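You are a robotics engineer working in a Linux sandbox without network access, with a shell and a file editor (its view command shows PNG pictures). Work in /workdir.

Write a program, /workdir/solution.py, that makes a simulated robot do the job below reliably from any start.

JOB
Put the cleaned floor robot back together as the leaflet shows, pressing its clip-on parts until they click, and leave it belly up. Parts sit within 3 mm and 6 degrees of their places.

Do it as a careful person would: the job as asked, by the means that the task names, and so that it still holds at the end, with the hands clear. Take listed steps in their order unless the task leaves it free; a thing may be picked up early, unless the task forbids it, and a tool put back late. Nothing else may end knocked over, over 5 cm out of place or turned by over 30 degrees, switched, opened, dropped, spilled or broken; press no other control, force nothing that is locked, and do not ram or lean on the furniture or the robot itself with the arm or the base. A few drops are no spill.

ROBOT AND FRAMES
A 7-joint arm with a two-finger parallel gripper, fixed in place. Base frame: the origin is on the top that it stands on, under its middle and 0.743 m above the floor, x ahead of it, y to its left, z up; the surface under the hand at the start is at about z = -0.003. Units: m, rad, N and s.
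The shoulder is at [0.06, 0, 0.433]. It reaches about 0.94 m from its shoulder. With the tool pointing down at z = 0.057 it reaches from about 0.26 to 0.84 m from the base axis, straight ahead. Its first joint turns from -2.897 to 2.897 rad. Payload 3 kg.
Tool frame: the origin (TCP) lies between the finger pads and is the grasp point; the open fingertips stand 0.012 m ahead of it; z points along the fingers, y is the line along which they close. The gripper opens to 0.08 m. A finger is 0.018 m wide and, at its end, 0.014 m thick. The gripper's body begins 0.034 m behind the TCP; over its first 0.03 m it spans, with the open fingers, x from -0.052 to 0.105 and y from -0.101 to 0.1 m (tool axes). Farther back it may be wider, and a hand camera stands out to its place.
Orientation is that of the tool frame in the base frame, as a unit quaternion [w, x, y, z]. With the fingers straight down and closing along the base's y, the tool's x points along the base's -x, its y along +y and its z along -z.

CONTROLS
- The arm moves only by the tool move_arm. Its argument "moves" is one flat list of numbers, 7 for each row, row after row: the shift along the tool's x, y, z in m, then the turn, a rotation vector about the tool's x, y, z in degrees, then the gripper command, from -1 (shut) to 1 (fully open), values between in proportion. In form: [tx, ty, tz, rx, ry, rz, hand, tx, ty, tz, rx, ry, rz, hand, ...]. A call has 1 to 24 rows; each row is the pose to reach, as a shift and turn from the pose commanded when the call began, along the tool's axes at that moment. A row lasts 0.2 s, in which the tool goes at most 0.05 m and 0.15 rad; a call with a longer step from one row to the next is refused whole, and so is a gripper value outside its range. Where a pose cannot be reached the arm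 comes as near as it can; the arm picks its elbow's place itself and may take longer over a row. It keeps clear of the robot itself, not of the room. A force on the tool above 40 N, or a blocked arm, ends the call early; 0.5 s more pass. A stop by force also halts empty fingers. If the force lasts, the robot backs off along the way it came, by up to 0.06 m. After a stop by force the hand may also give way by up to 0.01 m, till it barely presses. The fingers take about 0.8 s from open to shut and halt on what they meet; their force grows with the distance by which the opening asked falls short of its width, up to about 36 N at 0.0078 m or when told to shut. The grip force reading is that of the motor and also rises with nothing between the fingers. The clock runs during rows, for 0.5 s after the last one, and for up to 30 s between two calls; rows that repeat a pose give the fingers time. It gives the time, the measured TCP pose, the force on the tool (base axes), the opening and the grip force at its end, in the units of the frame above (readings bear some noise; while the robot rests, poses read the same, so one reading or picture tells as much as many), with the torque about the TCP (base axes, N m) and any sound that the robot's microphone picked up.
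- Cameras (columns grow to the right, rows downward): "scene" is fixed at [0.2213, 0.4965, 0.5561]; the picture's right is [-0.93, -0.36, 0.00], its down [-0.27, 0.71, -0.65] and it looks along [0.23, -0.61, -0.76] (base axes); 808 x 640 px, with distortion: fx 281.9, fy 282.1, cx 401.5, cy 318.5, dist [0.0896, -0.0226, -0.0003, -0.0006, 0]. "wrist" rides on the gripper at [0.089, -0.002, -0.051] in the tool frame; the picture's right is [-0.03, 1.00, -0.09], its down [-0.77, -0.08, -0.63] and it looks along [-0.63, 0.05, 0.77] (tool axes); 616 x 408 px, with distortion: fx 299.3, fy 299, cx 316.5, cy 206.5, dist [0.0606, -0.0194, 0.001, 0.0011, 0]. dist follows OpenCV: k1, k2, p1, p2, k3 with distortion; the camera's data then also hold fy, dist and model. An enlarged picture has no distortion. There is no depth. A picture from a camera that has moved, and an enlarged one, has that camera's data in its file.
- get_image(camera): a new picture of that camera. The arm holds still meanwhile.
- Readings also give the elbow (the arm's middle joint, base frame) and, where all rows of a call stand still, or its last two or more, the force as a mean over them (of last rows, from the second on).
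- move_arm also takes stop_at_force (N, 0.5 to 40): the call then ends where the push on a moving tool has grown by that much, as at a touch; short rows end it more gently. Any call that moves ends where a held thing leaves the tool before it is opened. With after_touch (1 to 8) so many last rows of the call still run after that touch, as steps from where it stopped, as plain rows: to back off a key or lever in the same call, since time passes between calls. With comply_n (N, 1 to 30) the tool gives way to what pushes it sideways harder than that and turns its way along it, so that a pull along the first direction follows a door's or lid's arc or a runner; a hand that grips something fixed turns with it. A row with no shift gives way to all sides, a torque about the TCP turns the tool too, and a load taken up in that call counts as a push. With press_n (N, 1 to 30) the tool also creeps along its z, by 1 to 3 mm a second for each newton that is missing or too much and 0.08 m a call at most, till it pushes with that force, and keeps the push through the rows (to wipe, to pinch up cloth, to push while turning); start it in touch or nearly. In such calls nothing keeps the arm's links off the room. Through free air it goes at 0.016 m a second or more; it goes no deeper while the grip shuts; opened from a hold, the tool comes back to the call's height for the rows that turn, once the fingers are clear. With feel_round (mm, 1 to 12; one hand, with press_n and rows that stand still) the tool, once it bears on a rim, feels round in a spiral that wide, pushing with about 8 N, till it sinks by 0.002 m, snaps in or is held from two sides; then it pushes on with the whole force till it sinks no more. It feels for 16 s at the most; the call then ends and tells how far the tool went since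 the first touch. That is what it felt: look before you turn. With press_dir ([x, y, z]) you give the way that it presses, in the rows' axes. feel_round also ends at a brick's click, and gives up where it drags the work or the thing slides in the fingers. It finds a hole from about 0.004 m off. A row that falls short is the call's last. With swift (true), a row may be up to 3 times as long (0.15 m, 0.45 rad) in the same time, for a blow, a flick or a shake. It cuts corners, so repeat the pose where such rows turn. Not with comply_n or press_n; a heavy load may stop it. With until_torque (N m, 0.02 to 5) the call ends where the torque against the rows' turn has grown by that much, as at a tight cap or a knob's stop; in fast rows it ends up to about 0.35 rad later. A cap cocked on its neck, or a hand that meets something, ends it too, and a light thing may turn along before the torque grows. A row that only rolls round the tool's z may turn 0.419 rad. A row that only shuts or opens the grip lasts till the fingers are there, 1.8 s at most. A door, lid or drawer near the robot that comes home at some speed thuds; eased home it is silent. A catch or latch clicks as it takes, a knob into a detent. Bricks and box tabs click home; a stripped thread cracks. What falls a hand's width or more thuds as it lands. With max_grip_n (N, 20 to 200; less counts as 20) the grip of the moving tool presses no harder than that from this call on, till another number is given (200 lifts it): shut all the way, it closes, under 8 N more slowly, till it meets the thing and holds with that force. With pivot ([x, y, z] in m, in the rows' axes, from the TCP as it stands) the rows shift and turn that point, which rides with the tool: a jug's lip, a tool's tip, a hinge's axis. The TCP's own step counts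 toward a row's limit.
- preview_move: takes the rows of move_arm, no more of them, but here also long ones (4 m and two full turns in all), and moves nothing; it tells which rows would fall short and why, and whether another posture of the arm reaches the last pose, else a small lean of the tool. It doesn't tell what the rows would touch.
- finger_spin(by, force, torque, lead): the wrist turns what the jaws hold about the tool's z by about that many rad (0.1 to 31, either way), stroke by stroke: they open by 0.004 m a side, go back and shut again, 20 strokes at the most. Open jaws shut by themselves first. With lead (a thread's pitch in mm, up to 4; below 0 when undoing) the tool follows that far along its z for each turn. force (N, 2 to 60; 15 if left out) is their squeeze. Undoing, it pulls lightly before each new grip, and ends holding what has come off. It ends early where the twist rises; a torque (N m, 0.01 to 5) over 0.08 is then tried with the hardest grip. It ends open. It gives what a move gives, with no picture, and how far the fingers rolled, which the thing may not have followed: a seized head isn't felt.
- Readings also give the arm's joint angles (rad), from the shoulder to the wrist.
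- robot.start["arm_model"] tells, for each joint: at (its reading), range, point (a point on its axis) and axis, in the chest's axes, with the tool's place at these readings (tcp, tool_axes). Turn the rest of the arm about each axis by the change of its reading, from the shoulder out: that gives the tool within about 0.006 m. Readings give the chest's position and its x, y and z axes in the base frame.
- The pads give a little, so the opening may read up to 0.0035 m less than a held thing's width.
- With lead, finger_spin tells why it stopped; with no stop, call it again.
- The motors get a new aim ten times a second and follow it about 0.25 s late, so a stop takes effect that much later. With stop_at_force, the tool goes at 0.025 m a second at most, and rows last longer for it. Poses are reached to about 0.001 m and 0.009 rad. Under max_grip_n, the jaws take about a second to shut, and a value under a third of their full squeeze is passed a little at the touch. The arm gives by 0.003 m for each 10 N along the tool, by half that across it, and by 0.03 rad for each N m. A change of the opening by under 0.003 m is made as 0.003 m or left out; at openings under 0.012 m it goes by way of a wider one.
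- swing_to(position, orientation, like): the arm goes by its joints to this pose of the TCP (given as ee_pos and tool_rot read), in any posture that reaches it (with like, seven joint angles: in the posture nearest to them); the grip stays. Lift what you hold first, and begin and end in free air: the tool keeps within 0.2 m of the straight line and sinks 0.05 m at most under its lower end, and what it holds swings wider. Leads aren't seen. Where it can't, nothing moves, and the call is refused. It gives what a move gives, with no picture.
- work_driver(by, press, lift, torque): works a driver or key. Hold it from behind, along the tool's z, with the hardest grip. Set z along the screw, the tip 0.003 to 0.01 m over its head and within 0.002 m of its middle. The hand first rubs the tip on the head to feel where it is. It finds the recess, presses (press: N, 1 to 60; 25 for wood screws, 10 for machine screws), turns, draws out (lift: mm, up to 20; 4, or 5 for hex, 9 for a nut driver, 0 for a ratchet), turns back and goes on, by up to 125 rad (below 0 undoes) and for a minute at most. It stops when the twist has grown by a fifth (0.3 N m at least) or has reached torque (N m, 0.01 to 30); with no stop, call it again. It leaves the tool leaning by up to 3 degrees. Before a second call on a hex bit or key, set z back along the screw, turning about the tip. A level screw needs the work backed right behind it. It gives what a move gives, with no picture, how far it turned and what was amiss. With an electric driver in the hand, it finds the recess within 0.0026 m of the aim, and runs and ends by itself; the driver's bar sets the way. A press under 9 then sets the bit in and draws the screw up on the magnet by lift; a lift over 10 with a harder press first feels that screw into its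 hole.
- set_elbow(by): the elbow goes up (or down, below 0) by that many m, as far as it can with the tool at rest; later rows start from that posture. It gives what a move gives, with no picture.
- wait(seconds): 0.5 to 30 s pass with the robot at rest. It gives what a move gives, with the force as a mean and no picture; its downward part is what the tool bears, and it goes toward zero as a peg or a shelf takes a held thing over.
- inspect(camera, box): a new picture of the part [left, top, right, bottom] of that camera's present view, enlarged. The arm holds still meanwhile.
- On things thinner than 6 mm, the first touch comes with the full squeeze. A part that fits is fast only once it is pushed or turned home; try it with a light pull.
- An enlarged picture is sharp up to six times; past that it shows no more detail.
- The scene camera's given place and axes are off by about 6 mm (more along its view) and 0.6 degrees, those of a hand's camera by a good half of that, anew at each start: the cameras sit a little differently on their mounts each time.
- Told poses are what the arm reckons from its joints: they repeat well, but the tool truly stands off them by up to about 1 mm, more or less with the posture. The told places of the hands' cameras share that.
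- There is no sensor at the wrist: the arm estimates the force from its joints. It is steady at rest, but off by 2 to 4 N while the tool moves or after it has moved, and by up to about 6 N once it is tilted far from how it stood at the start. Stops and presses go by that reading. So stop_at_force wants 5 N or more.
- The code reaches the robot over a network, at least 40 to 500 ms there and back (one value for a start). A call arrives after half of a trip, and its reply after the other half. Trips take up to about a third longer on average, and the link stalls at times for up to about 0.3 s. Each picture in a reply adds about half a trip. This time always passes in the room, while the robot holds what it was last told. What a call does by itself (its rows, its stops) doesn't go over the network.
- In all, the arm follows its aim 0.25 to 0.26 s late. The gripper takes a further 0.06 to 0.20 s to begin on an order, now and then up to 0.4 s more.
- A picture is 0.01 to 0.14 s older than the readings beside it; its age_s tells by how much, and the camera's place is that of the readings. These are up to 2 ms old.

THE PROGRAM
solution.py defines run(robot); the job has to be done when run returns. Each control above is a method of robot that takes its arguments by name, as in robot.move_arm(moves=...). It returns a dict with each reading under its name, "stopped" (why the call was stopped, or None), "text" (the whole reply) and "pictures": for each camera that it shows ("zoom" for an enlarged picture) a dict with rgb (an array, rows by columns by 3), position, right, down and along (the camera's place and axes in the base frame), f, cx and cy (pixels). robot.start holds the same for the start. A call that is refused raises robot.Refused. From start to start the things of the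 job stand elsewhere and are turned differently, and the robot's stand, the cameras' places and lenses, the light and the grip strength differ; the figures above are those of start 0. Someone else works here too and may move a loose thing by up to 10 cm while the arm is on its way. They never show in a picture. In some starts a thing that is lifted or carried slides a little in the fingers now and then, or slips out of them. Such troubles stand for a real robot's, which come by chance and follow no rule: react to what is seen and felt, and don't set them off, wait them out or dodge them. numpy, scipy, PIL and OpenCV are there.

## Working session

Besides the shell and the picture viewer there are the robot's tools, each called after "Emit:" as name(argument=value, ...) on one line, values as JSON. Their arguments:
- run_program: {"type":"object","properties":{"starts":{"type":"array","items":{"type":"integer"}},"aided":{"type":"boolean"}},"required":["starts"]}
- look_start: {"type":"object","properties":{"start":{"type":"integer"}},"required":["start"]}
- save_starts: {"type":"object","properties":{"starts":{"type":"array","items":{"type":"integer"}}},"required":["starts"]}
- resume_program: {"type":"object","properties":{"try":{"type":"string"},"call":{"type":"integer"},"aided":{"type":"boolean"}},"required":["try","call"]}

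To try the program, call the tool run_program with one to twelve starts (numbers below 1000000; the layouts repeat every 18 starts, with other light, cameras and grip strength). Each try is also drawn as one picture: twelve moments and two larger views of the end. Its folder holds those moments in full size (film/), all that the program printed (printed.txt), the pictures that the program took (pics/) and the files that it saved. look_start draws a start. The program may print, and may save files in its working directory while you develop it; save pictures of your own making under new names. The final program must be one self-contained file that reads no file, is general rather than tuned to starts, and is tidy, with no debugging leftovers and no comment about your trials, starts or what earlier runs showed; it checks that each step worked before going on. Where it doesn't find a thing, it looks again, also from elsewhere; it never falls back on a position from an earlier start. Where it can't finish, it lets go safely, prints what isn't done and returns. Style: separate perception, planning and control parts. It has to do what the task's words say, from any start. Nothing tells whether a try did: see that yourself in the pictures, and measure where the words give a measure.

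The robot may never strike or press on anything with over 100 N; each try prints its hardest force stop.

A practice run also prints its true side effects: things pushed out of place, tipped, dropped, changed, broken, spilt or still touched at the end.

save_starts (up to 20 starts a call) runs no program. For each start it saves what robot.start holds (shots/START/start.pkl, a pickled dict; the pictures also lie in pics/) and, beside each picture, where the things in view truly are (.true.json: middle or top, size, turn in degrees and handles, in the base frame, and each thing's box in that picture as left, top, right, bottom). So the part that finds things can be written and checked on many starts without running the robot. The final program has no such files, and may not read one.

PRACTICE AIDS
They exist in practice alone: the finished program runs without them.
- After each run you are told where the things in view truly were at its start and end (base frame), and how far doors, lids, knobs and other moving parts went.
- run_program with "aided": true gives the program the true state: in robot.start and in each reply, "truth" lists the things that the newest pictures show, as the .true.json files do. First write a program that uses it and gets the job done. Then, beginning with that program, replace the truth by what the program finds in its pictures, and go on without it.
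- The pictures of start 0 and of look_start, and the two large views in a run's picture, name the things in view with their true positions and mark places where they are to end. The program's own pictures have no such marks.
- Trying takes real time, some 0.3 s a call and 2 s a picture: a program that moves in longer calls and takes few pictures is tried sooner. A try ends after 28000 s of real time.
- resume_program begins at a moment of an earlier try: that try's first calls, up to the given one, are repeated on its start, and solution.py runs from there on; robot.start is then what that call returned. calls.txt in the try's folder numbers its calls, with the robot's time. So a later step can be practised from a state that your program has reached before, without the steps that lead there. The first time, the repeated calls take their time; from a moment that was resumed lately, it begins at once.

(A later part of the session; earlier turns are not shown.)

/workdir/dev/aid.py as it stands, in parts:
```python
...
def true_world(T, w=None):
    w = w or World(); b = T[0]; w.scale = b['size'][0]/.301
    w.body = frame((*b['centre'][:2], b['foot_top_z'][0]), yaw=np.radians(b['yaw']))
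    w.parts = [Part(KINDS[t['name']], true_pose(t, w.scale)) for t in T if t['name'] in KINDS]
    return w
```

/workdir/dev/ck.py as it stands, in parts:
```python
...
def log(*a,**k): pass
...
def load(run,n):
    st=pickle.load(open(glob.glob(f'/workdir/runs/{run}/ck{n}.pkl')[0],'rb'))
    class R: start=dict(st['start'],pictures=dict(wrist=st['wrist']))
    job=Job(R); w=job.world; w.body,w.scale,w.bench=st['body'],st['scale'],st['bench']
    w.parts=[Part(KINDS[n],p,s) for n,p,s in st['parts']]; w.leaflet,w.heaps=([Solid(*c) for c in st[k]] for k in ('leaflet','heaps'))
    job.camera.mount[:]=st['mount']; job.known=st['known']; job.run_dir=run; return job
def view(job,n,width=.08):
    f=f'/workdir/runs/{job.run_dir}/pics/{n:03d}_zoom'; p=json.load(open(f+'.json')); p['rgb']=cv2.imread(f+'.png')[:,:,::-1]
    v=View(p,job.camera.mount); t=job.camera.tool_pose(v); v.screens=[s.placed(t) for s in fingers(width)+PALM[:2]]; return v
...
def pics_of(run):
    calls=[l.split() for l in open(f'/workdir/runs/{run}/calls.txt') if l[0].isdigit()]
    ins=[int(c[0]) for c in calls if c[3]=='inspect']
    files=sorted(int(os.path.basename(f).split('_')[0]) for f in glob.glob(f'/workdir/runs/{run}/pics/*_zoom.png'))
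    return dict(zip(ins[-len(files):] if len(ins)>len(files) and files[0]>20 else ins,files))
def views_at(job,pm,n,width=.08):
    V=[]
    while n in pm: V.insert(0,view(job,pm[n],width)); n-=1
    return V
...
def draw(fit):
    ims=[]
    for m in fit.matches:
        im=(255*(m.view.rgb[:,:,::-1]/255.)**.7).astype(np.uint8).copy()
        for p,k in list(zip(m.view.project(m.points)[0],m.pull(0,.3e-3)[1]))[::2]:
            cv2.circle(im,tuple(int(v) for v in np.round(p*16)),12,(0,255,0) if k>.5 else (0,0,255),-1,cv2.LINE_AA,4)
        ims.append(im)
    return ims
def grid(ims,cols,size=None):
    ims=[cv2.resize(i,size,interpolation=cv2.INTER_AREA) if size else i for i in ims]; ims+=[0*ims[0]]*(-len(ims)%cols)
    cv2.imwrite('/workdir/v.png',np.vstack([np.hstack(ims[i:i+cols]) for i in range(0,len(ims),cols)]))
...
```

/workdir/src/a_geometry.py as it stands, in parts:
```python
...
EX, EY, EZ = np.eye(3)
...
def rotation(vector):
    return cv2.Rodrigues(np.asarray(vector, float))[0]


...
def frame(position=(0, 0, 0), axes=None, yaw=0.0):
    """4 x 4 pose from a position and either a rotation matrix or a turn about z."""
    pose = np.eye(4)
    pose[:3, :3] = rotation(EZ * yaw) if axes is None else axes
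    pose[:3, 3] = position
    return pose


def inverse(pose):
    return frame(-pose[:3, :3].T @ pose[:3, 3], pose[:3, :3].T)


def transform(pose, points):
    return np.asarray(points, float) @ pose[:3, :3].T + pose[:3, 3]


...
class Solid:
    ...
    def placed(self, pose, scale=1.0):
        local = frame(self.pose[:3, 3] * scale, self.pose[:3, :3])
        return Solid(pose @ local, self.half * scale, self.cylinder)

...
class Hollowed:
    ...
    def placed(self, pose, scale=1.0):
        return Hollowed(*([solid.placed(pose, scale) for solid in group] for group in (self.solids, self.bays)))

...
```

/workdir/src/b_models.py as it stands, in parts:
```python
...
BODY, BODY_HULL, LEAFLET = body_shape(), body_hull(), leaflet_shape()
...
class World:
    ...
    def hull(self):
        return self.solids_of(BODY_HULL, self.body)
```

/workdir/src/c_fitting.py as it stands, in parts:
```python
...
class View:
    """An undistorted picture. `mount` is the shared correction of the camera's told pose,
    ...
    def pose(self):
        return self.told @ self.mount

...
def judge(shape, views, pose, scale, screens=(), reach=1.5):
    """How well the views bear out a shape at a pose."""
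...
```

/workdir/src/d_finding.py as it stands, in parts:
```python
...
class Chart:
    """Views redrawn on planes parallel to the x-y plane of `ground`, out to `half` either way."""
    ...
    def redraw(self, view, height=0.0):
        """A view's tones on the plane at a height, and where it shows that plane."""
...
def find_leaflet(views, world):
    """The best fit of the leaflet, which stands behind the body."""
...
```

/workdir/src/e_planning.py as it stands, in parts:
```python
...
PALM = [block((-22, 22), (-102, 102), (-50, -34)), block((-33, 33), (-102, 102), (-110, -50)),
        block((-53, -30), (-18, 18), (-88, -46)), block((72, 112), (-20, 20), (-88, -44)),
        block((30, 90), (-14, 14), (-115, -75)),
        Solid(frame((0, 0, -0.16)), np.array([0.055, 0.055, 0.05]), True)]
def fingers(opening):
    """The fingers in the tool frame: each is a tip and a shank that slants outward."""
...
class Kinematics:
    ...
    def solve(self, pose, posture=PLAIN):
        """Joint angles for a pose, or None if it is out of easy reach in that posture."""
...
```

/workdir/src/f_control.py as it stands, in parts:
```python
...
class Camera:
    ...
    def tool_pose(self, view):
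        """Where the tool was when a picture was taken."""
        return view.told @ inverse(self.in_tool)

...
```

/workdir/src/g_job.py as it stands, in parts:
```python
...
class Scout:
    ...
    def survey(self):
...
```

```bash
cd /workdir && cat dev/aid.py dev/devlog.py dev/topple.py dev/ck.py dev/ed.py lg; ls dev
```

```text
KINDS = {k.name: k for k in LEAFLET_ORDER}
HEIGHT = {"battery pack":38,"battery cover":15,"brush roller":32,"axle clip":18,"brush guard":23,"wheel module":66,"dust box":46,"mesh screen":18,"pleated filter":17,"mop plate":16,"side brush":16,"ball caster":32.4}
def true_pose(t, s):
    k = KINDS[t['name']]; yaw = np.radians(t['yaw']) + (np.pi/2 if k in (CLIP, WHEEL) else 0)
    return frame(t['centre'], yaw=yaw) @ frame(np.array([-11.6 if k is SIDE_BRUSH else 0, 0, -HEIGHT[k.name]/2])*MM*s)
def true_world(T, w=None):
    w = w or World(); b = T[0]; w.scale = b['size'][0]/.301
    w.body = frame((*b['centre'][:2], b['foot_top_z'][0]), yaw=np.radians(b['yaw']))
    w.parts = [Part(KINDS[t['name']], true_pose(t, w.scale)) for t in T if t['name'] in KINDS]
    return w
# ---- development only ----
import time as _time, pickle as _pickle, os as _os, traceback as _tb
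_LOG = open('log.txt', 'w'); _N = [0, 0.0, 0]; _T0 = _time.time()
def _fmt(v):
    if isinstance(v, np.ndarray) and v.shape == (4, 4):
        return '<%.1f %.1f %.1f|%.1f %.1f %.1f>' % (*v[:3, 3] * 1e3, *np.degrees(rotation_vector(v[:3, :3])))
    if isinstance(v, np.ndarray): return '[' + ' '.join('%.3g' % x for x in v.ravel()) + ']'
    if isinstance(v, (float, np.floating)): return '%.4g' % v if abs(v) >= 10 else '%.3g' % v
    return str(v)
def log(*a, show=None):
    tag = ''
    if show is not None and show.matches:
        _N[2] += 1; tag = ' #%d' % _N[2]; ims = []
        for m in show.matches:
            im = (255 * (m.view.rgb[:, :, ::-1] / 255.) ** .7).astype(np.uint8).copy()
            for p, k in zip(m.view.project(m.points)[0], m.pull(0, .3e-3)[1]):
                cv2.circle(im, tuple(int(v) for v in np.round(p * 16)), 18, (0, 255, 0) if k > .5 else (0, 0, 255), -1, cv2.LINE_AA, 4)
            ims.append(im)
        h = max(i.shape[0] for i in ims)
        cv2.imwrite('fit%03d.jpg' % _N[2], np.hstack([np.pad(i, ((0, h - i.shape[0]), (0, 4), (0, 0))) for i in ims[-4:]]), [cv2.IMWRITE_JPEG_QUALITY, 80])
    print('%d %.0f:' % (_N[0], _N[1]), *map(_fmt, a), tag, file=_LOG, flush=True)
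class _Spy:
    def __init__(s, r): s.r = r; s.start = r.start; s.Refused = r.Refused; s.known = []; s.job = None; _SPY.append(s); _note(s, r.start.get('truth'))
    def __getattr__(s, n):
        def call(**k):
            rep = getattr(s.r, n)(**k); _N[0] += 1; _N[1] = rep.get('time_s', _N[1]); _note(s, rep.get('truth')); s.last = rep
            known = ('time_s', 'ee_pos', 'tool_rot', 'contact_force', 'moment', 'width', 'grasp_force', 'joint', 'elbow', 'chest', 'truth', 'mean force', 'stops so far')
            extra = [l for l in rep['text'].split('\n') if not l.startswith(known)]
            if extra and n != 'inspect': log('  >', ' | '.join(extra).replace('the force on the tool changed by as much as was asked', 'touch').split('; the commanded')[0][:200])
            return rep
        return call
_SPY = []
def off(kind, pose):
    T = _SPY[0].known; s = T[0]['size'][0] / .301 if T else 1
    P = [true_pose(t, s) for t in T if t['name'] == kind.name]
    if not P: return '-'
    p = min(P, key=lambda p: distance(p, pose)); d = (inverse(p) @ pose)[:3, 3] * 1e3
    return '{%.1f %.1f %.1f|%.0f t%.0f}' % (*d, np.degrees(wrap(yaw_of(pose) - yaw_of(p), 2 * np.pi if kind is ROLLER else kind.period)), np.degrees(tilt_of(pose)))
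def _note(spy, truth):
    for t in truth or []:
        same = [u for u in spy.known if u['name'] == t['name']]
        if 'centre' not in t or (t['name'] not in KINDS and t['name'] != 'floor robot body'): continue
        seen = [u['centre'] for u in truth if u['name'] == t['name'] and u is not t]
        dist = lambda u: np.linalg.norm(np.subtract(u['centre'], t['centre'])) + (u['centre'] in seen)
        u = min(same, key=dist, default=None); n = len(KINDS[t['name']].seats) if t['name'] in KINDS else 1
        if u is None or (len(same) < n and dist(u) > .12): spy.known.append(dict(t)); continue
        job = getattr(spy, 'job', None); held = job and job.hand.load and job.hand.load.kind.name == t['name']
        if dist(u) > .0025 and not held: log('  ~ moved', t['name'], np.subtract(t['centre'], u['centre']) * 1e3, t['yaw'] - u['yaw'])
        u.update(centre=t['centre'], yaw=t['yaw'])
def checkpoint(job):
    w = job.world; job.arm.robot.job = job; pack = lambda L: [(s.pose, s.half, s.cylinder) for s in L]
    st = dict(body=w.body, scale=w.scale, parts=[(p.kind.name, p.pose, p.seat) for p in w.parts], leaflet=pack(w.leaflet), heaps=pack(w.heaps), bench=w.bench, lost=job.lost_at,
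              mount=job.camera.mount, goal=job.arm.goal, opening=job.arm.opening, start={k: v for k, v in job.arm.robot.start.items() if k != 'pictures'}, wrist=job.camera.lens, n=_N[0], known=job.arm.robot.known)
    st['wrist'] = dict(st['wrist'], rgb=np.zeros(st['wrist']['rgb'].shape[:2] + (0,)))
    _pickle.dump(st, open('ck%d.pkl' % _N[0], 'wb')); log('---- checkpoint')
def _resume(robot, path):
    st = _pickle.load(open(path, 'rb')); now = robot.start; robot.start = dict(st['start'], pictures=dict(wrist=st['wrist'])); job = Job(robot); job.arm._read(dict(now, stopped=None)); _N[0] = st['n']
    w = job.world; w.body, w.scale, w.bench, job.lost_at, robot.known = st['body'], st['scale'], st['bench'], st['lost'], st['known']
    w.parts = [Part(KINDS[n], p, s) for n, p, s in st['parts']]; w.leaflet, w.heaps = ([Solid(*c) for c in st[k]] for k in ('leaflet', 'heaps'))
    job.camera.mount[:] = st['mount']; job.arm.goal, job.arm.opening = st['goal'], st['opening']
    job.scout.survey = lambda: None; job.run()
_run = run
def run(robot):
    try: _resume(_Spy(robot), RESUME) if RESUME else _run(_Spy(robot))
    except Exception: log(' | '.join(l.strip() for l in _tb.format_exc().splitlines() if l.startswith('  File') or not l.startswith(' ')).replace('File "solution.py", line',''))
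    log('real time', _time.time() - _T0, 'cpu', _time.process_time())
def _assemble(job):
    w, hand, arm, P, sc = job.world, job.hand, job.arm, job.planner, job.scout
    spy = arm.robot; spy.job = job; rng = np.random.default_rng(int(abs(w.body[0, 3]) * 1e5)); out = []
    for kind in (CLIP, BATTERY, CASTER, SIDE_BRUSH, WHEEL, DUST_BOX, MESH, FILTER, COVER, GUARD, MOP, CLIP, SIDE_BRUSH):
        try:
            part = w.loose(kind)[0]; views = sc.examine(part)
            if not views: continue
            g = P.choose_grasp(part, part.pose); job.pick(part, g, views); at = part.pose[:3, 3]
            for _ in range(400):
                ax = unit([*rng.normal(size=2), 0]); ang = rng.uniform(1.4, 2.3)
                tool = frame(at * (1, 1, 0) + (*rng.normal(size=2) * .03, rng.uniform(.08, .17)), rotation(ax * ang) @ rotation(EZ * rng.uniform(0, 7)) @ DOWN)
                k = P.kinematics; q = None
                for post in (0,):
                    q = k.solve(tool, post)
                if q is not None and clearance(transform(tool, PALM_SKIN), P.obstacles(part)) > .02 and k.forearm(q)[:, 2].min() > .1 and P.route(arm.joints, Stance(tool, q), arm.width, None, part): break
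            else: tool = shifted(arm.goal, .1 * EZ); q = k.solve(tool)
            hand.travel(Stance(tool, q)); hand.load = None; arm.set_jaws(.08); log('dropped', kind.name, ang)
            arm.move(shifted(arm.goal, .08 * EZ)); w.parts.remove(part)
            sc.face(tool[:3, 3] * (1, 1, 0), .45); job.camera.shoot((0, 0, 616, 408))
            T = [t for t in spy.last['truth'] if t['name'] == kind.name]
            t = min(T, key=lambda t: np.linalg.norm(tool[:2, 3] - t['centre'][:2]) - .2 * (t['tilt'] > 30)); log(t); V = []
            for h in (0, 1.7, -1.7):
                az = np.arctan2(t['centre'][1], t['centre'][0] - .06)
                if sc.face(np.array(t['centre']), .24, az + h, (.5, .25)): V += job.camera.picture_of(np.array(t['centre']) + np.array(list(product((-1, 1), (-1, 1), (-.2, .2)))) * max(t['size']) * .5, 20, 700)
            out.append((kind.name, t, [(dict(rgb=v.rgb, f=v.f, cx=v.centre[0], cy=v.centre[1], position=v.told[:3, 3], right=v.told[:3, 0], down=v.told[:3, 1], along=v.told[:3, 2])) for v in V], job.camera.mount, w.scale, w.body))
            _pickle.dump(out, open('toppled.pkl', 'wb'))
            w.heaps.append(Solid(frame(t['centre']), np.array([.02, .02, (t['foot_top_z'][1] - t['foot_top_z'][0]) / 2])))
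        except (Trouble, IndexError, ValueError, AttributeError) as e:
            log('skip', kind.name, e); hand.load = None; arm.set_jaws(.08); arm.move(shifted(arm.goal, .05 * EZ))
    w.heaps = [h for h in w.heaps if h.cylinder]; checkpoint(job); raise Trouble('enough')
Job.assemble = _assemble
import pickle,glob,sys,json
exec(''.join(open(f).read() for f in sorted(glob.glob('/workdir/src/[a-z]_*.py')))); exec(open('/workdir/dev/aid.py').read())
np.set_printoptions(precision=3,suppress=True,linewidth=160)
def log(*a,**k): pass
def off(*a): return ''
def load(run,n):
    st=pickle.load(open(glob.glob(f'/workdir/runs/{run}/ck{n}.pkl')[0],'rb'))
    class R: start=dict(st['start'],pictures=dict(wrist=st['wrist']))
    job=Job(R); w=job.world; w.body,w.scale,w.bench=st['body'],st['scale'],st['bench']
    w.parts=[Part(KINDS[n],p,s) for n,p,s in st['parts']]; w.leaflet,w.heaps=([Solid(*c) for c in st[k]] for k in ('leaflet','heaps'))
    job.camera.mount[:]=st['mount']; job.known=st['known']; job.run_dir=run; return job
def view(job,n,width=.08):
    f=f'/workdir/runs/{job.run_dir}/pics/{n:03d}_zoom'; p=json.load(open(f+'.json')); p['rgb']=cv2.imread(f+'.png')[:,:,::-1]
    v=View(p,job.camera.mount); t=job.camera.tool_pose(v); v.screens=[s.placed(t) for s in fingers(width)+PALM[:2]]; return v
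def err(job,kind,pose):
    P=[true_pose(t,job.world.scale) for t in job.known if t['name']==kind.name]
    p=min(P,key=lambda p:distance(p,pose)); return np.round(np.r_[(inverse(p)@pose)[:3,3]*1e3,np.degrees(wrap(yaw_of(pose)-yaw_of(p),kind.period)),np.degrees(tilt_of(pose))],1)
import re,os
def pics_of(run):
    calls=[l.split() for l in open(f'/workdir/runs/{run}/calls.txt') if l[0].isdigit()]
    ins=[int(c[0]) for c in calls if c[3]=='inspect']
    files=sorted(int(os.path.basename(f).split('_')[0]) for f in glob.glob(f'/workdir/runs/{run}/pics/*_zoom.png'))
    return dict(zip(ins[-len(files):] if len(ins)>len(files) and files[0]>20 else ins,files))
def views_at(job,pm,n,width=.08):
    V=[]
    while n in pm: V.insert(0,view(job,pm[n],width)); n-=1
    return V
def picks(run):
    pm=pics_of(run); ck=ex=None
    for l in open(f'/workdir/runs/{run}/log.txt'):
        n=int(l.split()[0])
        if 'checkpoint' in l: ck=n; moved=False
        if '~ moved' in l: moved=True
        if m:=re.search(r'examined ([a-z ]+) ',l): ex=(n,KINDS[m[1]])
        if 'confirm' in l and not moved and n in pm:
            job=load(run,ck); A,B=views_at(job,pm,ex[0]),views_at(job,pm,n); t=job.camera.tool_pose(B[0])
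            L=job.world.loose(ex[1])
            if L: yield job,min(L,key=lambda p:distance(p.pose,t)),A,B,n
def draw(fit):
    ims=[]
    for m in fit.matches:
        im=(255*(m.view.rgb[:,:,::-1]/255.)**.7).astype(np.uint8).copy()
        for p,k in list(zip(m.view.project(m.points)[0],m.pull(0,.3e-3)[1]))[::2]:
            cv2.circle(im,tuple(int(v) for v in np.round(p*16)),12,(0,255,0) if k>.5 else (0,0,255),-1,cv2.LINE_AA,4)
        ims.append(im)
    return ims
def grid(ims,cols,size=None):
    ims=[cv2.resize(i,size,interpolation=cv2.INTER_AREA) if size else i for i in ims]; ims+=[0*ims[0]]*(-len(ims)%cols)
    cv2.imwrite('/workdir/v.png',np.vstack([np.hstack(ims[i:i+cols]) for i in range(0,len(ims),cols)]))
def holds(run):
    """in-hand events: job, kind, views, n, previous-log"""
    pm=pics_of(run)
    for l in open(f'/workdir/runs/{run}/log.txt'):
        n=int(l.split()[0])
        if 'checkpoint' in l: ck=n
        if m:=re.search(r'grasp ([a-z ]+) ',l): k=KINDS[m[1]]
        if m:=re.search(r'gripped (\S+)',l): wd=float(m[1])
        if 'in hand' in l and n in pm: yield (lambda ck=ck,n=n,wd=wd:(j:=load(run,ck),views_at(j,pm,n,wd))),k,n,l
def sub(f,a,b,n=1):
    s=open(f).read(); assert s.count(a)>=1,(f,a); open(f,'w').write(s.replace(a,b) if n==0 else s.replace(a,b,n))
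def span(f,a,b,new):
    s=open(f).read(); i=s.index(a); j=s.index(b,i+1) if b else len(s); open(f,'w').write(s[:i]+new+s[j:])
A,B,C,D,E_,F,G=('/workdir/src/'+n+'.py' for n in ('a_geometry','b_models','c_fitting','d_finding','e_planning','f_control','g_job'))
#!/bin/bash
# lg [run-glob] [grep]
d=$(ls -d /workdir/runs/*$1 | tail -1); sed 's/mean force: \[[^]]*\] *|\? *//; s/stops so far: [0-9]*, the hardest at [0-9.]* N *|\? *//; s/; the commanded pose.*//; s/the force on the tool changed by as much as was asked/touch/; s/-0\.0\b/0/g; s/\b0\.0\b/0/g' $d/log.txt | grep -v '> *$' | grep -E "${2:-.}" | cut -c1-${3:-220}
aid.py
aided.py
ck.py
devlog.py
ed.py
m1.py
m2.py
m3.py
m4.py
meas.py
mount7.npy
p1.py
p2.py
p3.py
plot.py
r1.py
rep.py
show.py
slides.py
sv.py
t1.py
t2.py
t3.py
topple.py
truth.py
util.py
x1.py
x2.py
xlib.py
```

```bash
cd /workdir && ./lg 023_start41 'dropped|skip|stopp|force|name|blocked' 330 | head -50; echo; ./lg 023_start49 'dropped|skip|stopp|force|blocked' 200 | head -30
```

```text
72 98: dropped axle clip 1.66 
76 104: {'name': 'axle clip', 'centre': [0.092, 0.475, 0.002], 'size': [0.016, 0.029, 0.017], 'yaw': -15.0, 'tilt': 90, 'foot_top_z': [-0.006, 0.011]} 
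100 150: dropped battery pack 1.68 
104 156: {'name': 'battery pack', 'centre': [0.568, -0.38, 0.014], 'size': [0.073, 0.036, 0.036], 'yaw': -178.0, 'tilt': 86, 'foot_top_z': [-0.006, 0.033]} 
127 198: dropped ball caster 1.57 
130 202: {'name': 'ball caster', 'centre': [0.318, 0.458, 0.015], 'size': [0.027, 0.027, 0.031], 'yaw': -169.0, 'tilt': 91, 'foot_top_z': [-0.001, 0.032]} 
152 251: dropped side brush 1.53 
156 258: {'name': 'side brush', 'centre': [0.336, -0.146, 0.01], 'size': [0.074, 0.085, 0.015], 'yaw': -86.0, 'tilt': 180, 'foot_top_z': [0.002, 0.017]} 
179 310: dropped wheel module 1.79 
182 314: {'name': 'wheel module', 'centre': [0.265, -0.148, 0.017], 'size': [0.03, 0.08, 0.063], 'yaw': -15.0, 'tilt': 90, 'foot_top_z': [0.002, 0.032]} 
204 358: dropped dust box 1.49 
207 362: {'name': 'dust box', 'centre': [0.016, 0.443, 0.016], 'size': [0.105, 0.048, 0.044], 'yaw': 90.0, 'tilt': 0, 'foot_top_z': [-0.006, 0.038]} 
230 407: dropped mesh screen 1.77 
234 413: {'name': 'mesh screen', 'centre': [0.499, -0.02, 0.046], 'size': [0.098, 0.04, 0.017], 'yaw': 107.0, 'tilt': 54, 'foot_top_z': [0.001, 0.09]} 
256 456: dropped pleated filter 1.54 
260 461: {'name': 'pleated filter', 'centre': [0.389, -0.406, 0.018], 'size': [0.105, 0.048, 0.016], 'yaw': 124.0, 'tilt': 90, 'foot_top_z': [-0.006, 0.042]} 
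279 497: dropped battery cover 1.65 
283 502: {'name': 'battery cover', 'centre': [0.212, -0.258, 0.009], 'size': [0.09, 0.071, 0.014], 'yaw': -169.0, 'tilt': 9, 'foot_top_z': [-0.006, 0.024]} 
306 556: dropped brush guard 1.53 
309 560: {'name': 'brush guard', 'centre': [0.493, 0.465, 0.013], 'size': [0.151, 0.071, 0.022], 'yaw': -153.0, 'tilt': 0, 'foot_top_z': [0.002, 0.024]} 
333 606: dropped mop plate 1.5 
336 610: {'name': 'mop plate', 'centre': [0.605, -0.147, 0.007], 'size': [0.182, 0.031, 0.015], 'yaw': -41.0, 'tilt': 4, 'foot_top_z': [-0.006, 0.019]} 
357 645:   > stopped: the force on the tool passed its limit at 207 N (the readings are from after the stop) 
357 645: skip axle clip a swing was stopped (the force on the tool passed its limit at 207 N (the readings are from after the stop)
358 646:   > stopped in row 1: the force on the tool passed its limit at 62 N (the readings are from after the stop) 
372 672: dropped side brush 1.57 
376 677: {'name': 'side brush', 'centre': [0.249, 0.314, 0.01], 'size': [0.074, 0.085, 0.015], 'yaw': 124.0, 'tilt': 0, 'foot_top_z': [0.002, 0.017]} 

75 125: dropped axle clip 1.62 
101 178: dropped battery pack 1.71 
126 230: dropped ball caster 1.41 
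143 263: dropped side brush 1.55 
167 316: dropped wheel module 1.71 
192 376: dropped dust box 1.58 
218 429: dropped mesh screen 1.87 
243 490: dropped pleated filter 1.75 
267 537: dropped battery cover 1.58 
294 598: dropped brush guard 1.46 
305 621:   > stopped: the force on the tool passed its limit at 49 N (the readings are from after the stop) 
320 653: dropped mop plate 1.53 
344 702: dropped axle clip 1.71 
370 770: dropped side brush 1.61 
```

```bash
cd /workdir && ./lg 023_start41 . 200 | awk '$1>=336 && $1<=360'; grep -E '^35[3-8] ' runs/023_start41/calls.txt | cut -c1-330; echo; ./lg 023_start49 . 200 | awk '$1>=294 && $1<=308'; grep -E '^30[1-6] ' runs/023_start49/calls.txt | cut -c1-330
```

```text
336 610: {'name': 'mop plate', 'centre': [0.605, -0.147, 0.007], 'size': [0.182, 0.031, 0.015], 'yaw': -41.0, 'tilt': 4, 'foot_top_z': [-0.006, 0.019]} 
347 630: examined axle clip 0.992 0.992 1 {0.1 -0.3 1.1|1 t0}  #34
347 630: grasp axle clip 0.0877 0.0654 True 0.0287 0.045 
349 633: confirm 0.999 1.01 1 {0 -0.3 1.1|1 t0}  #35
353 639: gripped 0.0278 0.0287 [0.8 -2.2 1.9] 
355 641: in hand 0.999 0.614 <0 0.1 -0.1|0 0.4 0> {0.5 0 1.3|1 t0}  #36
357 645:   ~ moved side brush [8 -3 0] 4 
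357 645:   > stopped: the force on the tool passed its limit at 207 N (the readings are from after the stop) 
357 645: skip axle clip a swing was stopped (the force on the tool passed its limit at 207 N (the readings are from after the stop)
358 646:   ~ moved axle clip [-10 -9 -8] -5 
358 646:   > stopped in row 1: the force on the tool passed its limit at 62 N (the readings are from after the stop) 
353 639.3 s move_arm
354 640.8 s move_arm
355 641.0 s inspect
356 642.9 s swing_to
357 644.9 s swing_to
358 646.4 s move_arm

294 598:   ~ moved brush guard [-10 37 -144] 55 
294 598:   > heard: thud 
294 598: dropped brush guard 1.46 
298 605: {'name': 'brush guard', 'centre': [0.485, 0.443, 0.015], 'size': [0.146, 0.068, 0.021], 'yaw': -68.0, 'tilt': 0, 'foot_top_z': [0.004, 0.025]} 
305 621:   > stopped: the force on the tool passed its limit at 49 N (the readings are from after the stop) 
307 624: examined mop plate 0.899 0.899 1 {0.4 -0.4 1.8|0 t0}  #32
307 624: grasp mop plate 0.0212 0.00133 True 0.0295 0.045 
301 611.5 s swing_to
302 611.9 s inspect
303 617.9 s swing_to
304 618.2 s inspect
305 620.7 s swing_to
306 623.9 s swing_to
```

```bash
cd /workdir && ls runs/023_start49 | grep -v fit | head -30; head -5 runs/023_start49/calls.txt; ls runs/023_start49/film; python3 - <<'E'
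exec(open('dev/ck.py').read())
pm=pics_of('023_start49'); print({k:v for k,v in pm.items() if 295<k<310})
import glob
n=int(glob.glob('runs/023_start49/ck*.pkl')[0].split('ck')[-1][:-4])
job=load('023_start49',n); w=job.world; P=job.planner; k=P.kinematics
for c in (300,302,304,307):
    if c in pm:
        v=view(job,pm[c]); t=job.camera.tool_pose(v); print(c,t[:3,3],t[:3,2],t[:3,0],[k.solve(t,p) for p in k.POSTURES])
        print(json.load(open(f'runs/023_start49/pics/{pm[c]:03d}_zoom.json')).keys())
print(w.body,[ (s.pose[:3,3],s.half) for s in w.leaflet], [(s.pose[:3,3],s.half[2]) for s in w.heaps])
E
```

```text
calls.txt
ck381.pkl
film
film.png
log.txt
pics
printed.txt
solution.py
toppled.pkl
1 1.2 s move_arm
2 3.0 s swing_to
3 3.4 s inspect
4 3.9 s inspect
5 4.6 s inspect
00_0s.png
01_22s.png
02_73s.png
03_105s.png
04_141s.png
05_179s.png
06_254s.png
07_321s.png
08_401s.png
09_499s.png
10_693s.png
11_791s.png
{298: 341, 300: 343, 302: 345, 304: 347, 307: 351, 309: 353}
300 [0.469 0.426 0.18 ] [ 0.068  0.012 -0.998] [-0.68  -0.731 -0.055] [array([ 0.878,  0.504, -0.066,  2.105, -0.021,  0.479,  0.019]), None, None]
dict_keys(['position', 'right', 'down', 'along', 'f', 'cx', 'cy', 'age_s'])
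302 [0.504 0.429 0.179] [-0.021  0.065 -0.998] [ 0.81  -0.584 -0.055] [array([ 0.673,  0.57 ,  0.088,  1.977,  0.027,  0.568, -1.792]), None, None]
dict_keys(['position', 'right', 'down', 'along', 'f', 'cx', 'cy', 'age_s'])
304 [0.47  0.461 0.179] [-0.001 -0.066 -0.998] [-0.639  0.768 -0.05 ] [array([ 0.905,  0.591, -0.056,  1.913, -0.017,  0.688,  1.749]), None, None]
dict_keys(['position', 'right', 'down', 'along', 'f', 'cx', 'cy', 'age_s'])
307 [ 0.522 -0.271  0.163] [-0.18  -0.085 -0.98 ] [-0.951 -0.241  0.195] [array([-0.257,  0.488, -0.237,  2.17 , -0.083,  0.619, -0.656]), None, None]
dict_keys(['position', 'right', 'down', 'along', 'f', 'cx', 'cy', 'age_s'])
[[ 0.179  0.984 -0.001  0.361]
 [-0.984  0.179 -0.001  0.072]
 [-0.     0.001  1.     0.005]
 [ 0.     0.     0.     1.   ]] [(array([0.746, 0.063, 0.118]), array([0.21 , 0.148, 0.005])), (array([0.812, 0.064, 0.059]), array([0.21 , 0.045, 0.062])), (array([0.828, 0.064, 0.179]), array([0.21 , 0.01 , 0.057]))] [(array([ 0.555, -0.431,  0.005]), np.float64(0.04547720029950142)), (array([ 0.562, -0.471,  0.005]), np.float64(0.0564315989613533)), (array([ 0.594, -0.424,  0.005]), np.float64(0.05527999997138977)), (array([ 0.601, -0.464,  0.005]), np.float64(0.05910000205039978)), (array([ 0.626, -0.378,  0.005]), np.float64(0.04763999953866005)), (array([ 0.634, -0.417,  0.005]), np.float64(0.05095440149307251))]
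```

```bash
cd /workdir && ./lg 023_start49 'name' 200; cat > solution.py <<'E'
def run(robot):
    print(robot.start['text'])
    robot.get_image(camera='scene'); robot.get_image(camera='wrist')
E
```

```text
80 134: {'name': 'axle clip', 'centre': [0.304, 0.317, 0.012], 'size': [0.016, 0.028, 0.017], 'yaw': -145.0, 'tilt': 90, 'foot_top_z': [0.004, 0.02]} 
104 184: {'name': 'battery pack', 'centre': [0.156, -0.169, 0.017], 'size': [0.07, 0.035, 0.035], 'yaw': 125.0, 'tilt': 15, 'foot_top_z': [-0.004, 0.039]} 
129 234: {'name': 'ball caster', 'centre': [0.498, 0.578, -0.731], 'size': [0.026, 0.026, 0.03], 'yaw': 85.0, 'tilt': 91, 'foot_top_z': [-0.748, -0.713]} 
147 269: {'name': 'side brush', 'centre': [0.277, -0.22, 0.011], 'size': [0.071, 0.082, 0.015], 'yaw': -108.0, 'tilt': 180, 'foot_top_z': [0.004, 0.019]} 
171 324: {'name': 'wheel module', 'centre': [0.255, -0.141, 0.034], 'size': [0.029, 0.077, 0.061], 'yaw': 98.0, 'tilt': 0, 'foot_top_z': [0.004, 0.065]} 
196 382: {'name': 'dust box', 'centre': [0.163, 0.363, 0.024], 'size': [0.102, 0.046, 0.043], 'yaw': -54.0, 'tilt': 8, 'foot_top_z': [-0.004, 0.051]} 
222 437: {'name': 'mesh screen', 'centre': [0.323, -0.115, 0.019], 'size': [0.094, 0.039, 0.017], 'yaw': -18.0, 'tilt': 23, 'foot_top_z': [0.004, 0.034]} 
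247 496: {'name': 'pleated filter', 'centre': [0.399, -0.425, 0.004], 'size': [0.102, 0.046, 0.016], 'yaw': 160.0, 'tilt': 0, 'foot_top_z': [-0.003, 0.012]} 
271 543: {'name': 'battery cover', 'centre': [0.215, -0.278, 0.011], 'size': [0.087, 0.068, 0.014], 'yaw': 58.0, 'tilt': 0, 'foot_top_z': [0.004, 0.018]} 
298 605: {'name': 'brush guard', 'centre': [0.485, 0.443, 0.015], 'size': [0.146, 0.068, 0.021], 'yaw': -68.0, 'tilt': 0, 'foot_top_z': [0.004, 0.025]} 
324 660: {'name': 'mop plate', 'centre': [0.523, -0.398, 0.004], 'size': [0.176, 0.03, 0.015], 'yaw': 2.0, 'tilt': 0, 'foot_top_z': [-0.003, 0.011]} 
348 708: {'name': 'axle clip', 'centre': [0.08, 0.275, 0.004], 'size': [0.016, 0.028, 0.017], 'yaw': 140.0, 'tilt': 90, 'foot_top_z': [-0.003, 0.012]} 
374 776: {'name': 'side brush', 'centre': [-0.099, 0.219, 0.004], 'size': [0.071, 0.082, 0.015], 'yaw': -157.0, 'tilt': 0, 'foot_top_z': [-0.003, 0.011]} 
```

Emit:
resume_program(try="023_start49", call=305, aided=true)

```text
start 49: the program ran to its end; ended at 622 s after 2 calls; force stops 1, the hardest at 49 N; side effects: vac caster on the floor; vac leaflet is still touched; vac whisk1 was dropped, not set down; picture: runs/024_start49/film.png
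truly, at the start (base frame, m): floor robot body middle [0.361, 0.072, 0.039], turned -80.0 degrees; battery pack middle [0.251, -0.222, 0.021], turned -180.0 degrees; brush roller middle [0.374, 0.386, 0.019], turned -89.0 degrees; dust box middle [0.207, 0.404, 0.025], turned -67.0 degrees; mesh screen middle [0.426, -0.141, 0.012], turned -119.0 degrees; pleated filter middle [0.363, -0.337, 0.012], turned -98.0 degrees; battery cover middle [0.237, -0.344, 0.011], turned 69.0 degrees; brush guard middle [0.498, 0.401, 0.015], turned 6.0 degrees; axle clip middle [0.291, 0.395, 0.012], turned 101.0 degrees; wheel module middle [0.341, 0.27, 0.034], turned -111.0 degrees; side brush middle [0.194, 0.282, 0.011], turned -164.0 degrees; axle clip middle [0.034, 0.356, 0.005], turned -6.0 degrees; wheel module middle [0.356, -0.121, 0.034], turned 105.0 degrees; side brush middle [0.342, -0.205, 0.011], turned 7.0 degrees; ball caster middle [0.244, 0.536, 0.012], turned -97.0 degrees; mop plate middle [0.5, -0.276, 0.011], turned -66.0 degrees
truly, at the end (base frame, m): floor robot body middle [0.361, 0.072, 0.039], turned -80.0 degrees; battery pack middle [0.155, -0.169, 0.017], turned 125.0 degrees; brush roller middle [0.374, 0.386, 0.019], turned -89.0 degrees; dust box middle [0.163, 0.363, 0.024], turned -54.0 degrees; mesh screen middle [0.323, -0.114, 0.019], turned -18.0 degrees; pleated filter middle [0.399, -0.425, 0.004], turned 160.0 degrees; battery cover middle [0.215, -0.278, 0.011], turned 58.0 degrees; brush guard middle [0.485, 0.443, 0.015], turned -68.0 degrees; axle clip middle [0.304, 0.317, 0.012], turned -169.0 degrees; wheel module middle [0.341, 0.27, 0.034], turned -111.0 degrees; side brush middle [0.194, 0.282, 0.011], turned -164.0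 degrees; axle clip middle [0.034, 0.356, 0.005], turned -6.0 degrees; wheel module middle [0.255, -0.141, 0.034], turned 98.0 degrees; side brush middle [0.277, -0.22, 0.011], turned -108.0 degrees; mop plate middle [0.501, -0.276, 0.011], turned -66.0 degrees; leaflet middle [0.701, 0.088, 0.129], turned -84.0 degrees
time_s: 620.7
ee_pos: [0.6306, 0.1262, 0.1734]
tool_rot: [-0.034, 0.355, 0.933, -0.042]
contact_force: [0.8, -0.6, 1.3]
moment: [0.13, 0.04, -0.13]
width: 0.08
grasp_force: 0.2
joint angles: [0.288, 0.548, -0.065, 2.0, 0.002, 0.698, 0.956]
elbow: [0.287, 0.0611, 0.66]
chest position: [-0.0, -0.0001, 0.433]
chest axes: [[1.0, -0.0002, 0.0], [0.0002, 1.0, 0.0], [0.0, 0.0, 1.0]]
stops so far: 1, the hardest at 49 N
stopped: the force on the tool passed its limit at 49 N (the readings are from after the stop); the commanded pose is now the measured one
```

```bash
cd /workdir && ./lg 023_start49 . 200 | head -8; for r in runs/019_* runs/02[0-3]_*; do echo $r $(grep leaflet $r/log.txt | cut -d: -f2-); done
```

```text
6 3: body 0.91 1 0.946 
37 43: calibrated 0.922 0.922 <2.1 -0.3 11.5|0.1 0.1 -0.3> <361.4 72.0 5.2|0.1 0 -79.7> 19 
42 52: spotted battery cover 0.931 {-2.3 1.9 -1.2|-0 t1} 
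42 52: spotted mesh screen 0.974 {0.8 0 0.8|-0 t1} 
42 52: spotted pleated filter 0.871 {1.5 -0.6 0.5|-0 t1} 
42 52: spotted mop plate 0.985 {0.5 -0.1 6.2|0 t3} 
42 52: spotted side brush 0.927 {-1.1 -0.3 -2.0|0 t3} 
47 62: spotted battery pack 0.981 {0.3 -1.2 -2.5|0 t2} 
runs/019_start27
runs/019_start28
runs/019_start29
runs/019_start30
runs/019_start31
runs/019_start32
runs/019_start33
runs/019_start34
runs/019_start35
runs/020_start5 leaflet 0.762 1 <-48.3 202.9 -0.0|0.9 0.9 -5.3>
runs/021_start0 leaflet 0.892 1 <-104.6 201.1 2.3|-0.3 -0.1 2.9>
runs/021_start1 leaflet 0.876 1 <-84.6 190.9 -18.8|-0.3 0.0 8.0>
runs/021_start3 leaflet 0.809 1 <-61.9 210.5 7.6|0.5 0.3 9.4>
runs/021_start9 leaflet 0.664 0.962 <11.5 305.3 -6.7|-0.2 0.1 5.8> leaflet 0.775 1 <-38.2 206.5 8.8|-0.5 -0.3 -0.3>
runs/022_start0 leaflet 0.89 1 <-108.3 200.9 2.1|1.5 0.5 3.1>
runs/022_start50 leaflet 0.895 1 <-40.8 236.4 -0.4|-0.4 -0.1 3.3>
runs/023_start41 leaflet 0.743 1 <-44.3 206.5 -4.9|-0.3 0.5 -5.5>
runs/023_start44 leaflet 0.887 1 <-7.2 219.1 -8.1|-0.3 0.1 -5.8>
runs/023_start49 leaflet 0.787 1 <63.7 300.5 -8.4|-0.5 0.2 -8.8>
```

View /workdir/runs/024_start49/film.png

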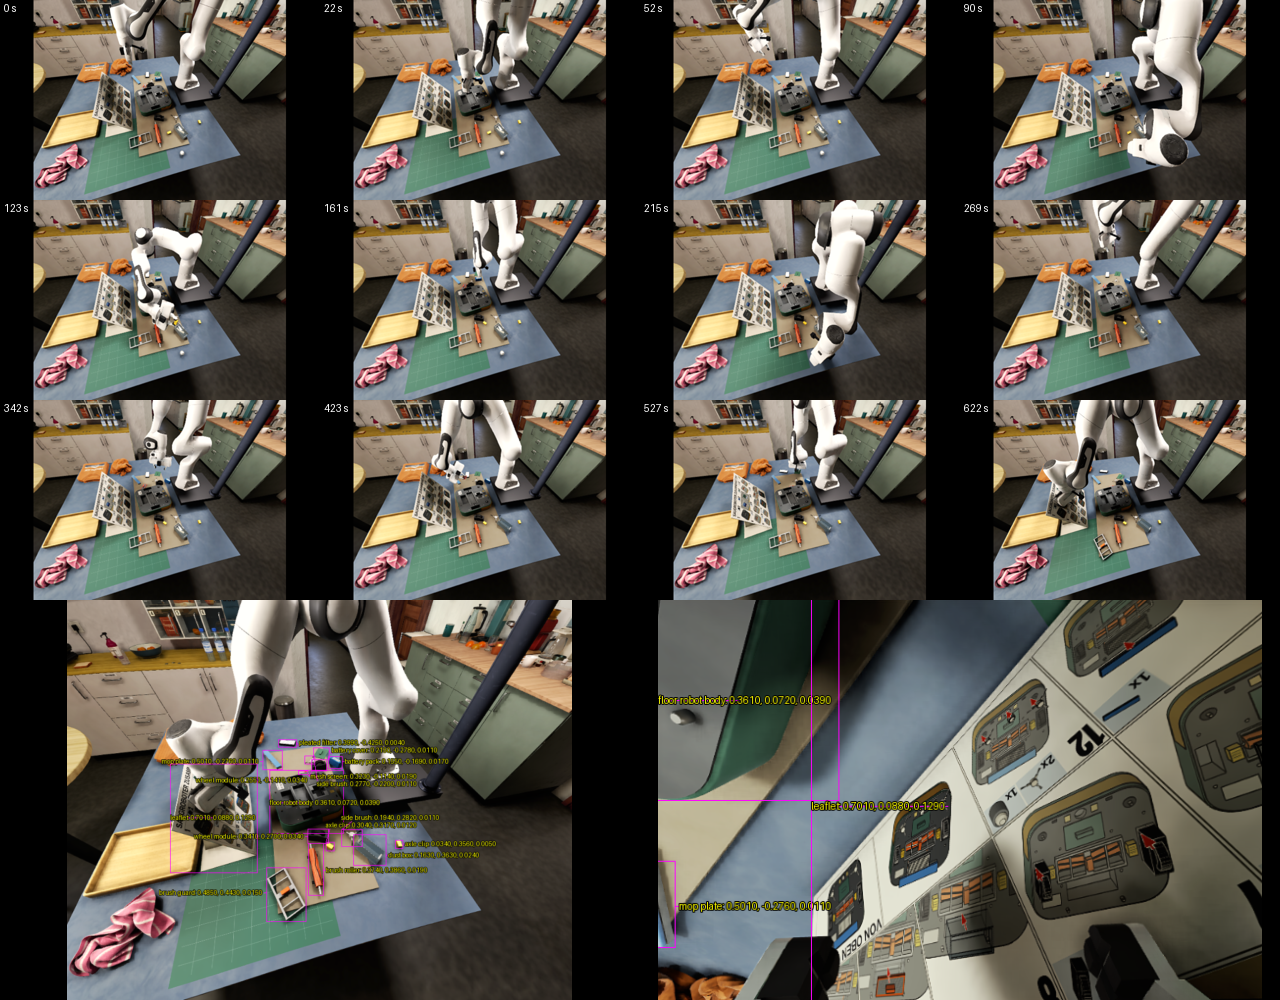

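```bash
cd /workdir && ls shots/0 shots/0/pics; python3 - <<'E'
exec(open('dev/ck.py').read())
for s in list(range(0,37)):
    T=json.load(open(glob.glob(f'shots/{s}/pics/*scene.true.json')[0]))
    T=T if isinstance(T,list) else T.get('things')
    b=[t for t in T if t['name']=='floor robot body'][0]; L=[t for t in T if t['name']=='leaflet']
    if not L: print(s,'none'); continue
    l=L[0]; B_=frame((*b['centre'][:2],b['foot_top_z'][0]),yaw=np.radians(b['yaw']))
    print(s,(transform(inverse(B_),l['centre'])*1e3).round(),l['yaw']-b['yaw'],l['size'],l.get('foot_top_z'),round(b['size'][0]/.301,3),b['centre'][:2],b['yaw'])
E
```

```text
shots/0:
pics
start.pkl

shots/0/pics:
000_scene.json
000_scene.png
000_scene.true.json
000_wrist.json
000_wrist.png
000_wrist.true.json
0 none
1 none
2 none
3 none
4 none
5 none
6 none
7 none
8 none
9 none
10 none
11 none
12 none
13 none
14 none
15 none
16 none
17 none
18 none
19 none
20 none
21 none
22 none
23 none
24 none
25 none
26 none
27 none
28 none
29 none
30 none
31 none
32 none
33 none
34 none
35 none
36 none
```

```bash
cd /workdir && cat dev/sv.py | head -40; cat > dev/l1.py <<'E'
exec(open('dev/ck.py').read())
ims=[]
for run in sys.argv[1:]:
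    n=min(int(f.split('ck')[-1][:-4]) for f in glob.glob(f'runs/{run}/ck*.pkl')); job=load(run,n); w=job.world; pm=pics_of(run)
    V=views_at(job,pm,6)+views_at(job,pm,[int(l.split()[0]) for l in open(f'runs/{run}/log.txt') if 'leaflet' in l][0])
    pose=w.leaflet[0].pose@inverse(LEAFLET.solids[0].pose)
    fit=judge(LEAFLET,V,pose,1.0,w.STAND+w.hull(),3); print(fit.support,len(V))
    ims+=draw(fit)
grid(ims,3,(600,400))
E
python3 dev/l1.py 023_start49
```

```text
import pickle,glob,sys
sys.path.insert(0,'/workdir/dev')
exec(open('/workdir/dev/meas.py').read()); exec(open('/workdir/dev/aid.py').read())
def survey(s):
    out,start=pickle.load(open(glob.glob(f'/workdir/runs/01[89]_start{s}/survey.pkl')[0],'rb'))
    T=list(start['truth'])
    for o in out:
        for t in o[3]:
            if 'centre' in t and not any(t['name']==u['name'] and 'centre' in u and np.linalg.norm(np.subtract(t['centre'],u['centre']))<.03 for u in T): T.append(t)
    V={}
    for tag,pic,pose,_ in out:
        V.setdefault(tag,[]).append(View(pic,np.eye(4),[Solid(pose@s.pose,s.half+4*MM) for s in fingers(.08)+PALM[:2]]))
    return V,true_world(T),T,start
def calibrated(s):
    V,w,T,st=survey(s); vs=sum(V.values(),[]); m=np.eye(4)
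    for v in vs: v.mount=m
    f=fit_shape(BODY,vs,w.body,w.scale,(.001,.001,.001,.002,.002,.02),(12,8,5,3,2),calibrate=True)
    return V,w,T,st
def setup(s):
    V,w,T,st=calibrated(s); vs=sum(V.values(),[])
    f=find_leaflet(V['leaf']+V['over'],w); w.leaflet=[q.placed(f.pose) for q in LEAFLET.solids]
    w.heaps=find_heaps(Chart(vs,w.in_body(0,50,-3),(.7,.45),4*MM,w.hull()+w.leaflet))
    w.bench=cv2.convexHull(np.vstack([w.footprint(p.kind.shape,p.pose) for p in w.parts]))
    class R: start=st
    arm=Arm(R); return V,w,arm,Planner(st,w,Camera(R,arm).in_tool)
0.4018673156087866 8
```

View /workdir/v.png

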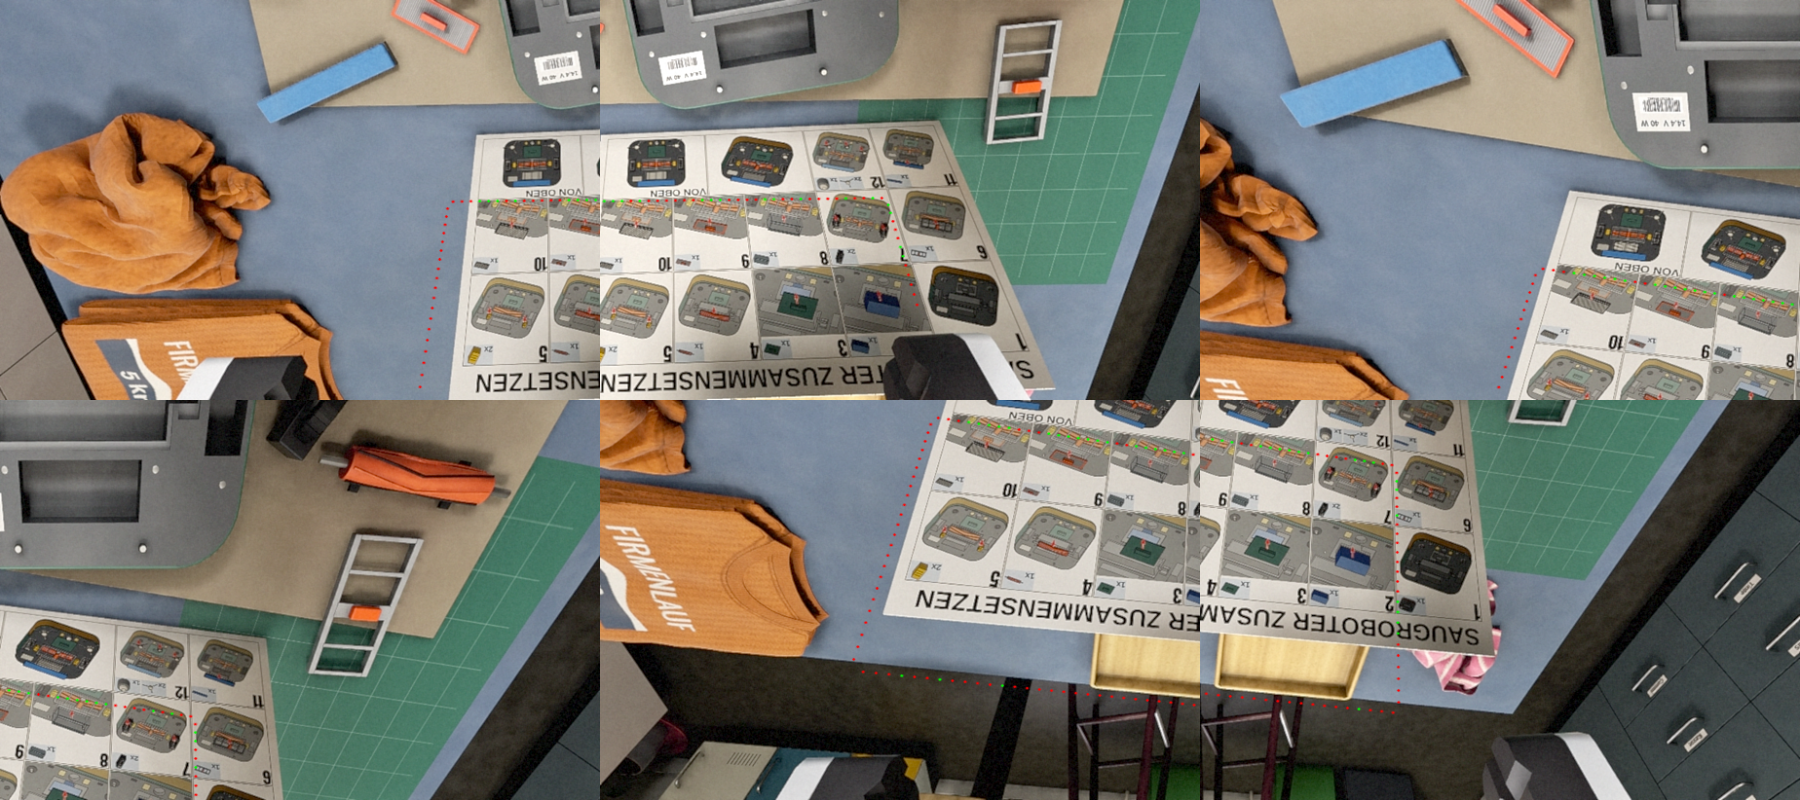

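```bash
cd /workdir && cat > dev/l2.py <<'E'
exec(open('dev/ck.py').read())
def leaf_sets():
    for run in '023_start49 021_start9 020_start5 021_start0 021_start1 021_start3 022_start50 023_start41 023_start44'.split():
        cks=glob.glob(f'runs/{run}/ck*.pkl')
        if not cks: continue
        n=min(int(f.split('ck')[-1][:-4]) for f in cks); job=load(run,n); w=job.world; pm=pics_of(run)
        m=job.camera.mount.copy(); job.camera.mount[:]=np.eye(4)
        A=views_at(job,pm,6); V=A+views_at(job,pm,[int(l.split()[0]) for l in open(f'runs/{run}/log.txt') if 'leaflet' in l][0])
        yield run,w,A,V
    for s in range(18,36):
        out,start=pickle.load(open(glob.glob(f'/workdir/runs/01[89]_start{s}/survey.pkl')[0],'rb')); V={}
        for tag,pic,pose,_ in out:
            if tag in('leaf','over'): V.setdefault(tag,[]).append(View(pic,np.eye(4),[q.placed(pose) for q in fingers(.08)+PALM[:2]]))
        yield s,true_world([t for t in start['truth'] if 'centre' in t]),V['over'],V['over']+V['leaf']
LEAN=frame(axes=rotation(EX*np.pi/3))
def rect(V,pose,scale,cell=.0015):
    ch=Chart(V,pose@LEAN@frame((0,.1485*scale,0)),(.24,.17),cell); tot=0;n=1e-6
    for v in V:
        t,s=ch.redraw(v); tot=tot+t*s[...,None]; n=n+s[...,None]
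    return (255*(tot/n))[::-1,:,::-1].astype(np.uint8)
if __name__=='__main__':
  ims=[]
  for run,w,A,V in islice(leaf_sets(),int(sys.argv[1]),int(sys.argv[2])):
    f=find_leaflet(V,w); print(run,round(f.support,2),round(f.scale,3),((inverse(w.body)@f.pose)[:3,3]*1e3).round(),flush=True)
    ims.append(rect(V,f.pose,f.scale))
  grid(ims,6)
E
time python3 dev/l2.py 0 30
```

```text
023_start49 0.76 1.005 [ 42. 283.  -7.]
021_start9 0.78 0.958 [-53. 216.  15.]
020_start5 0.79 0.981 [-45. 210.   0.]
021_start0 0.89 0.94 [-104.  198.   -1.]
021_start1 0.87 1.009 [-85. 186. -20.]
021_start3 0.81 0.99 [-61. 199.   1.]
023_start41 0.84 0.947 [-45. 203. -12.]
023_start44 0.89 0.992 [-13. 221. -10.]
18 0.85 0.974 [-113.  197.  -17.]
19 0.79 0.968 [-70. 175.  10.]
20 0.82 0.996 [-18. 195.  -8.]
21 0.8 1.007 [-56. 202.  -8.]
22 0.78 0.997 [ 29. 284.  -4.]
23 0.88 0.975 [-43. 206.  -2.]
24 0.83 1.002 [-34. 213.  -9.]
25 0.9 0.991 [-60. 215.  -5.]
26 0.9 1.002 [ -9. 212. -11.]
27 0.88 0.98 [-52. 217.   0.]
28 0.87 0.99 [-37. 232.  -9.]
29 0.9 0.981 [ 26. 217.  -0.]
30 0.83 0.991 [-39. 199.  -6.]
31 0.85 0.998 [ -2. 198.  -8.]
32 0.78 0.975 [-53. 234.   2.]
33 0.85 0.993 [-35. 225. -11.]
34 0.91 1.003 [-45. 234. -11.]
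35 0.85 0.973 [-41. 234.  -0.]
real	0m29.874s
user	0m29.718s
sys	0m0.180s
```

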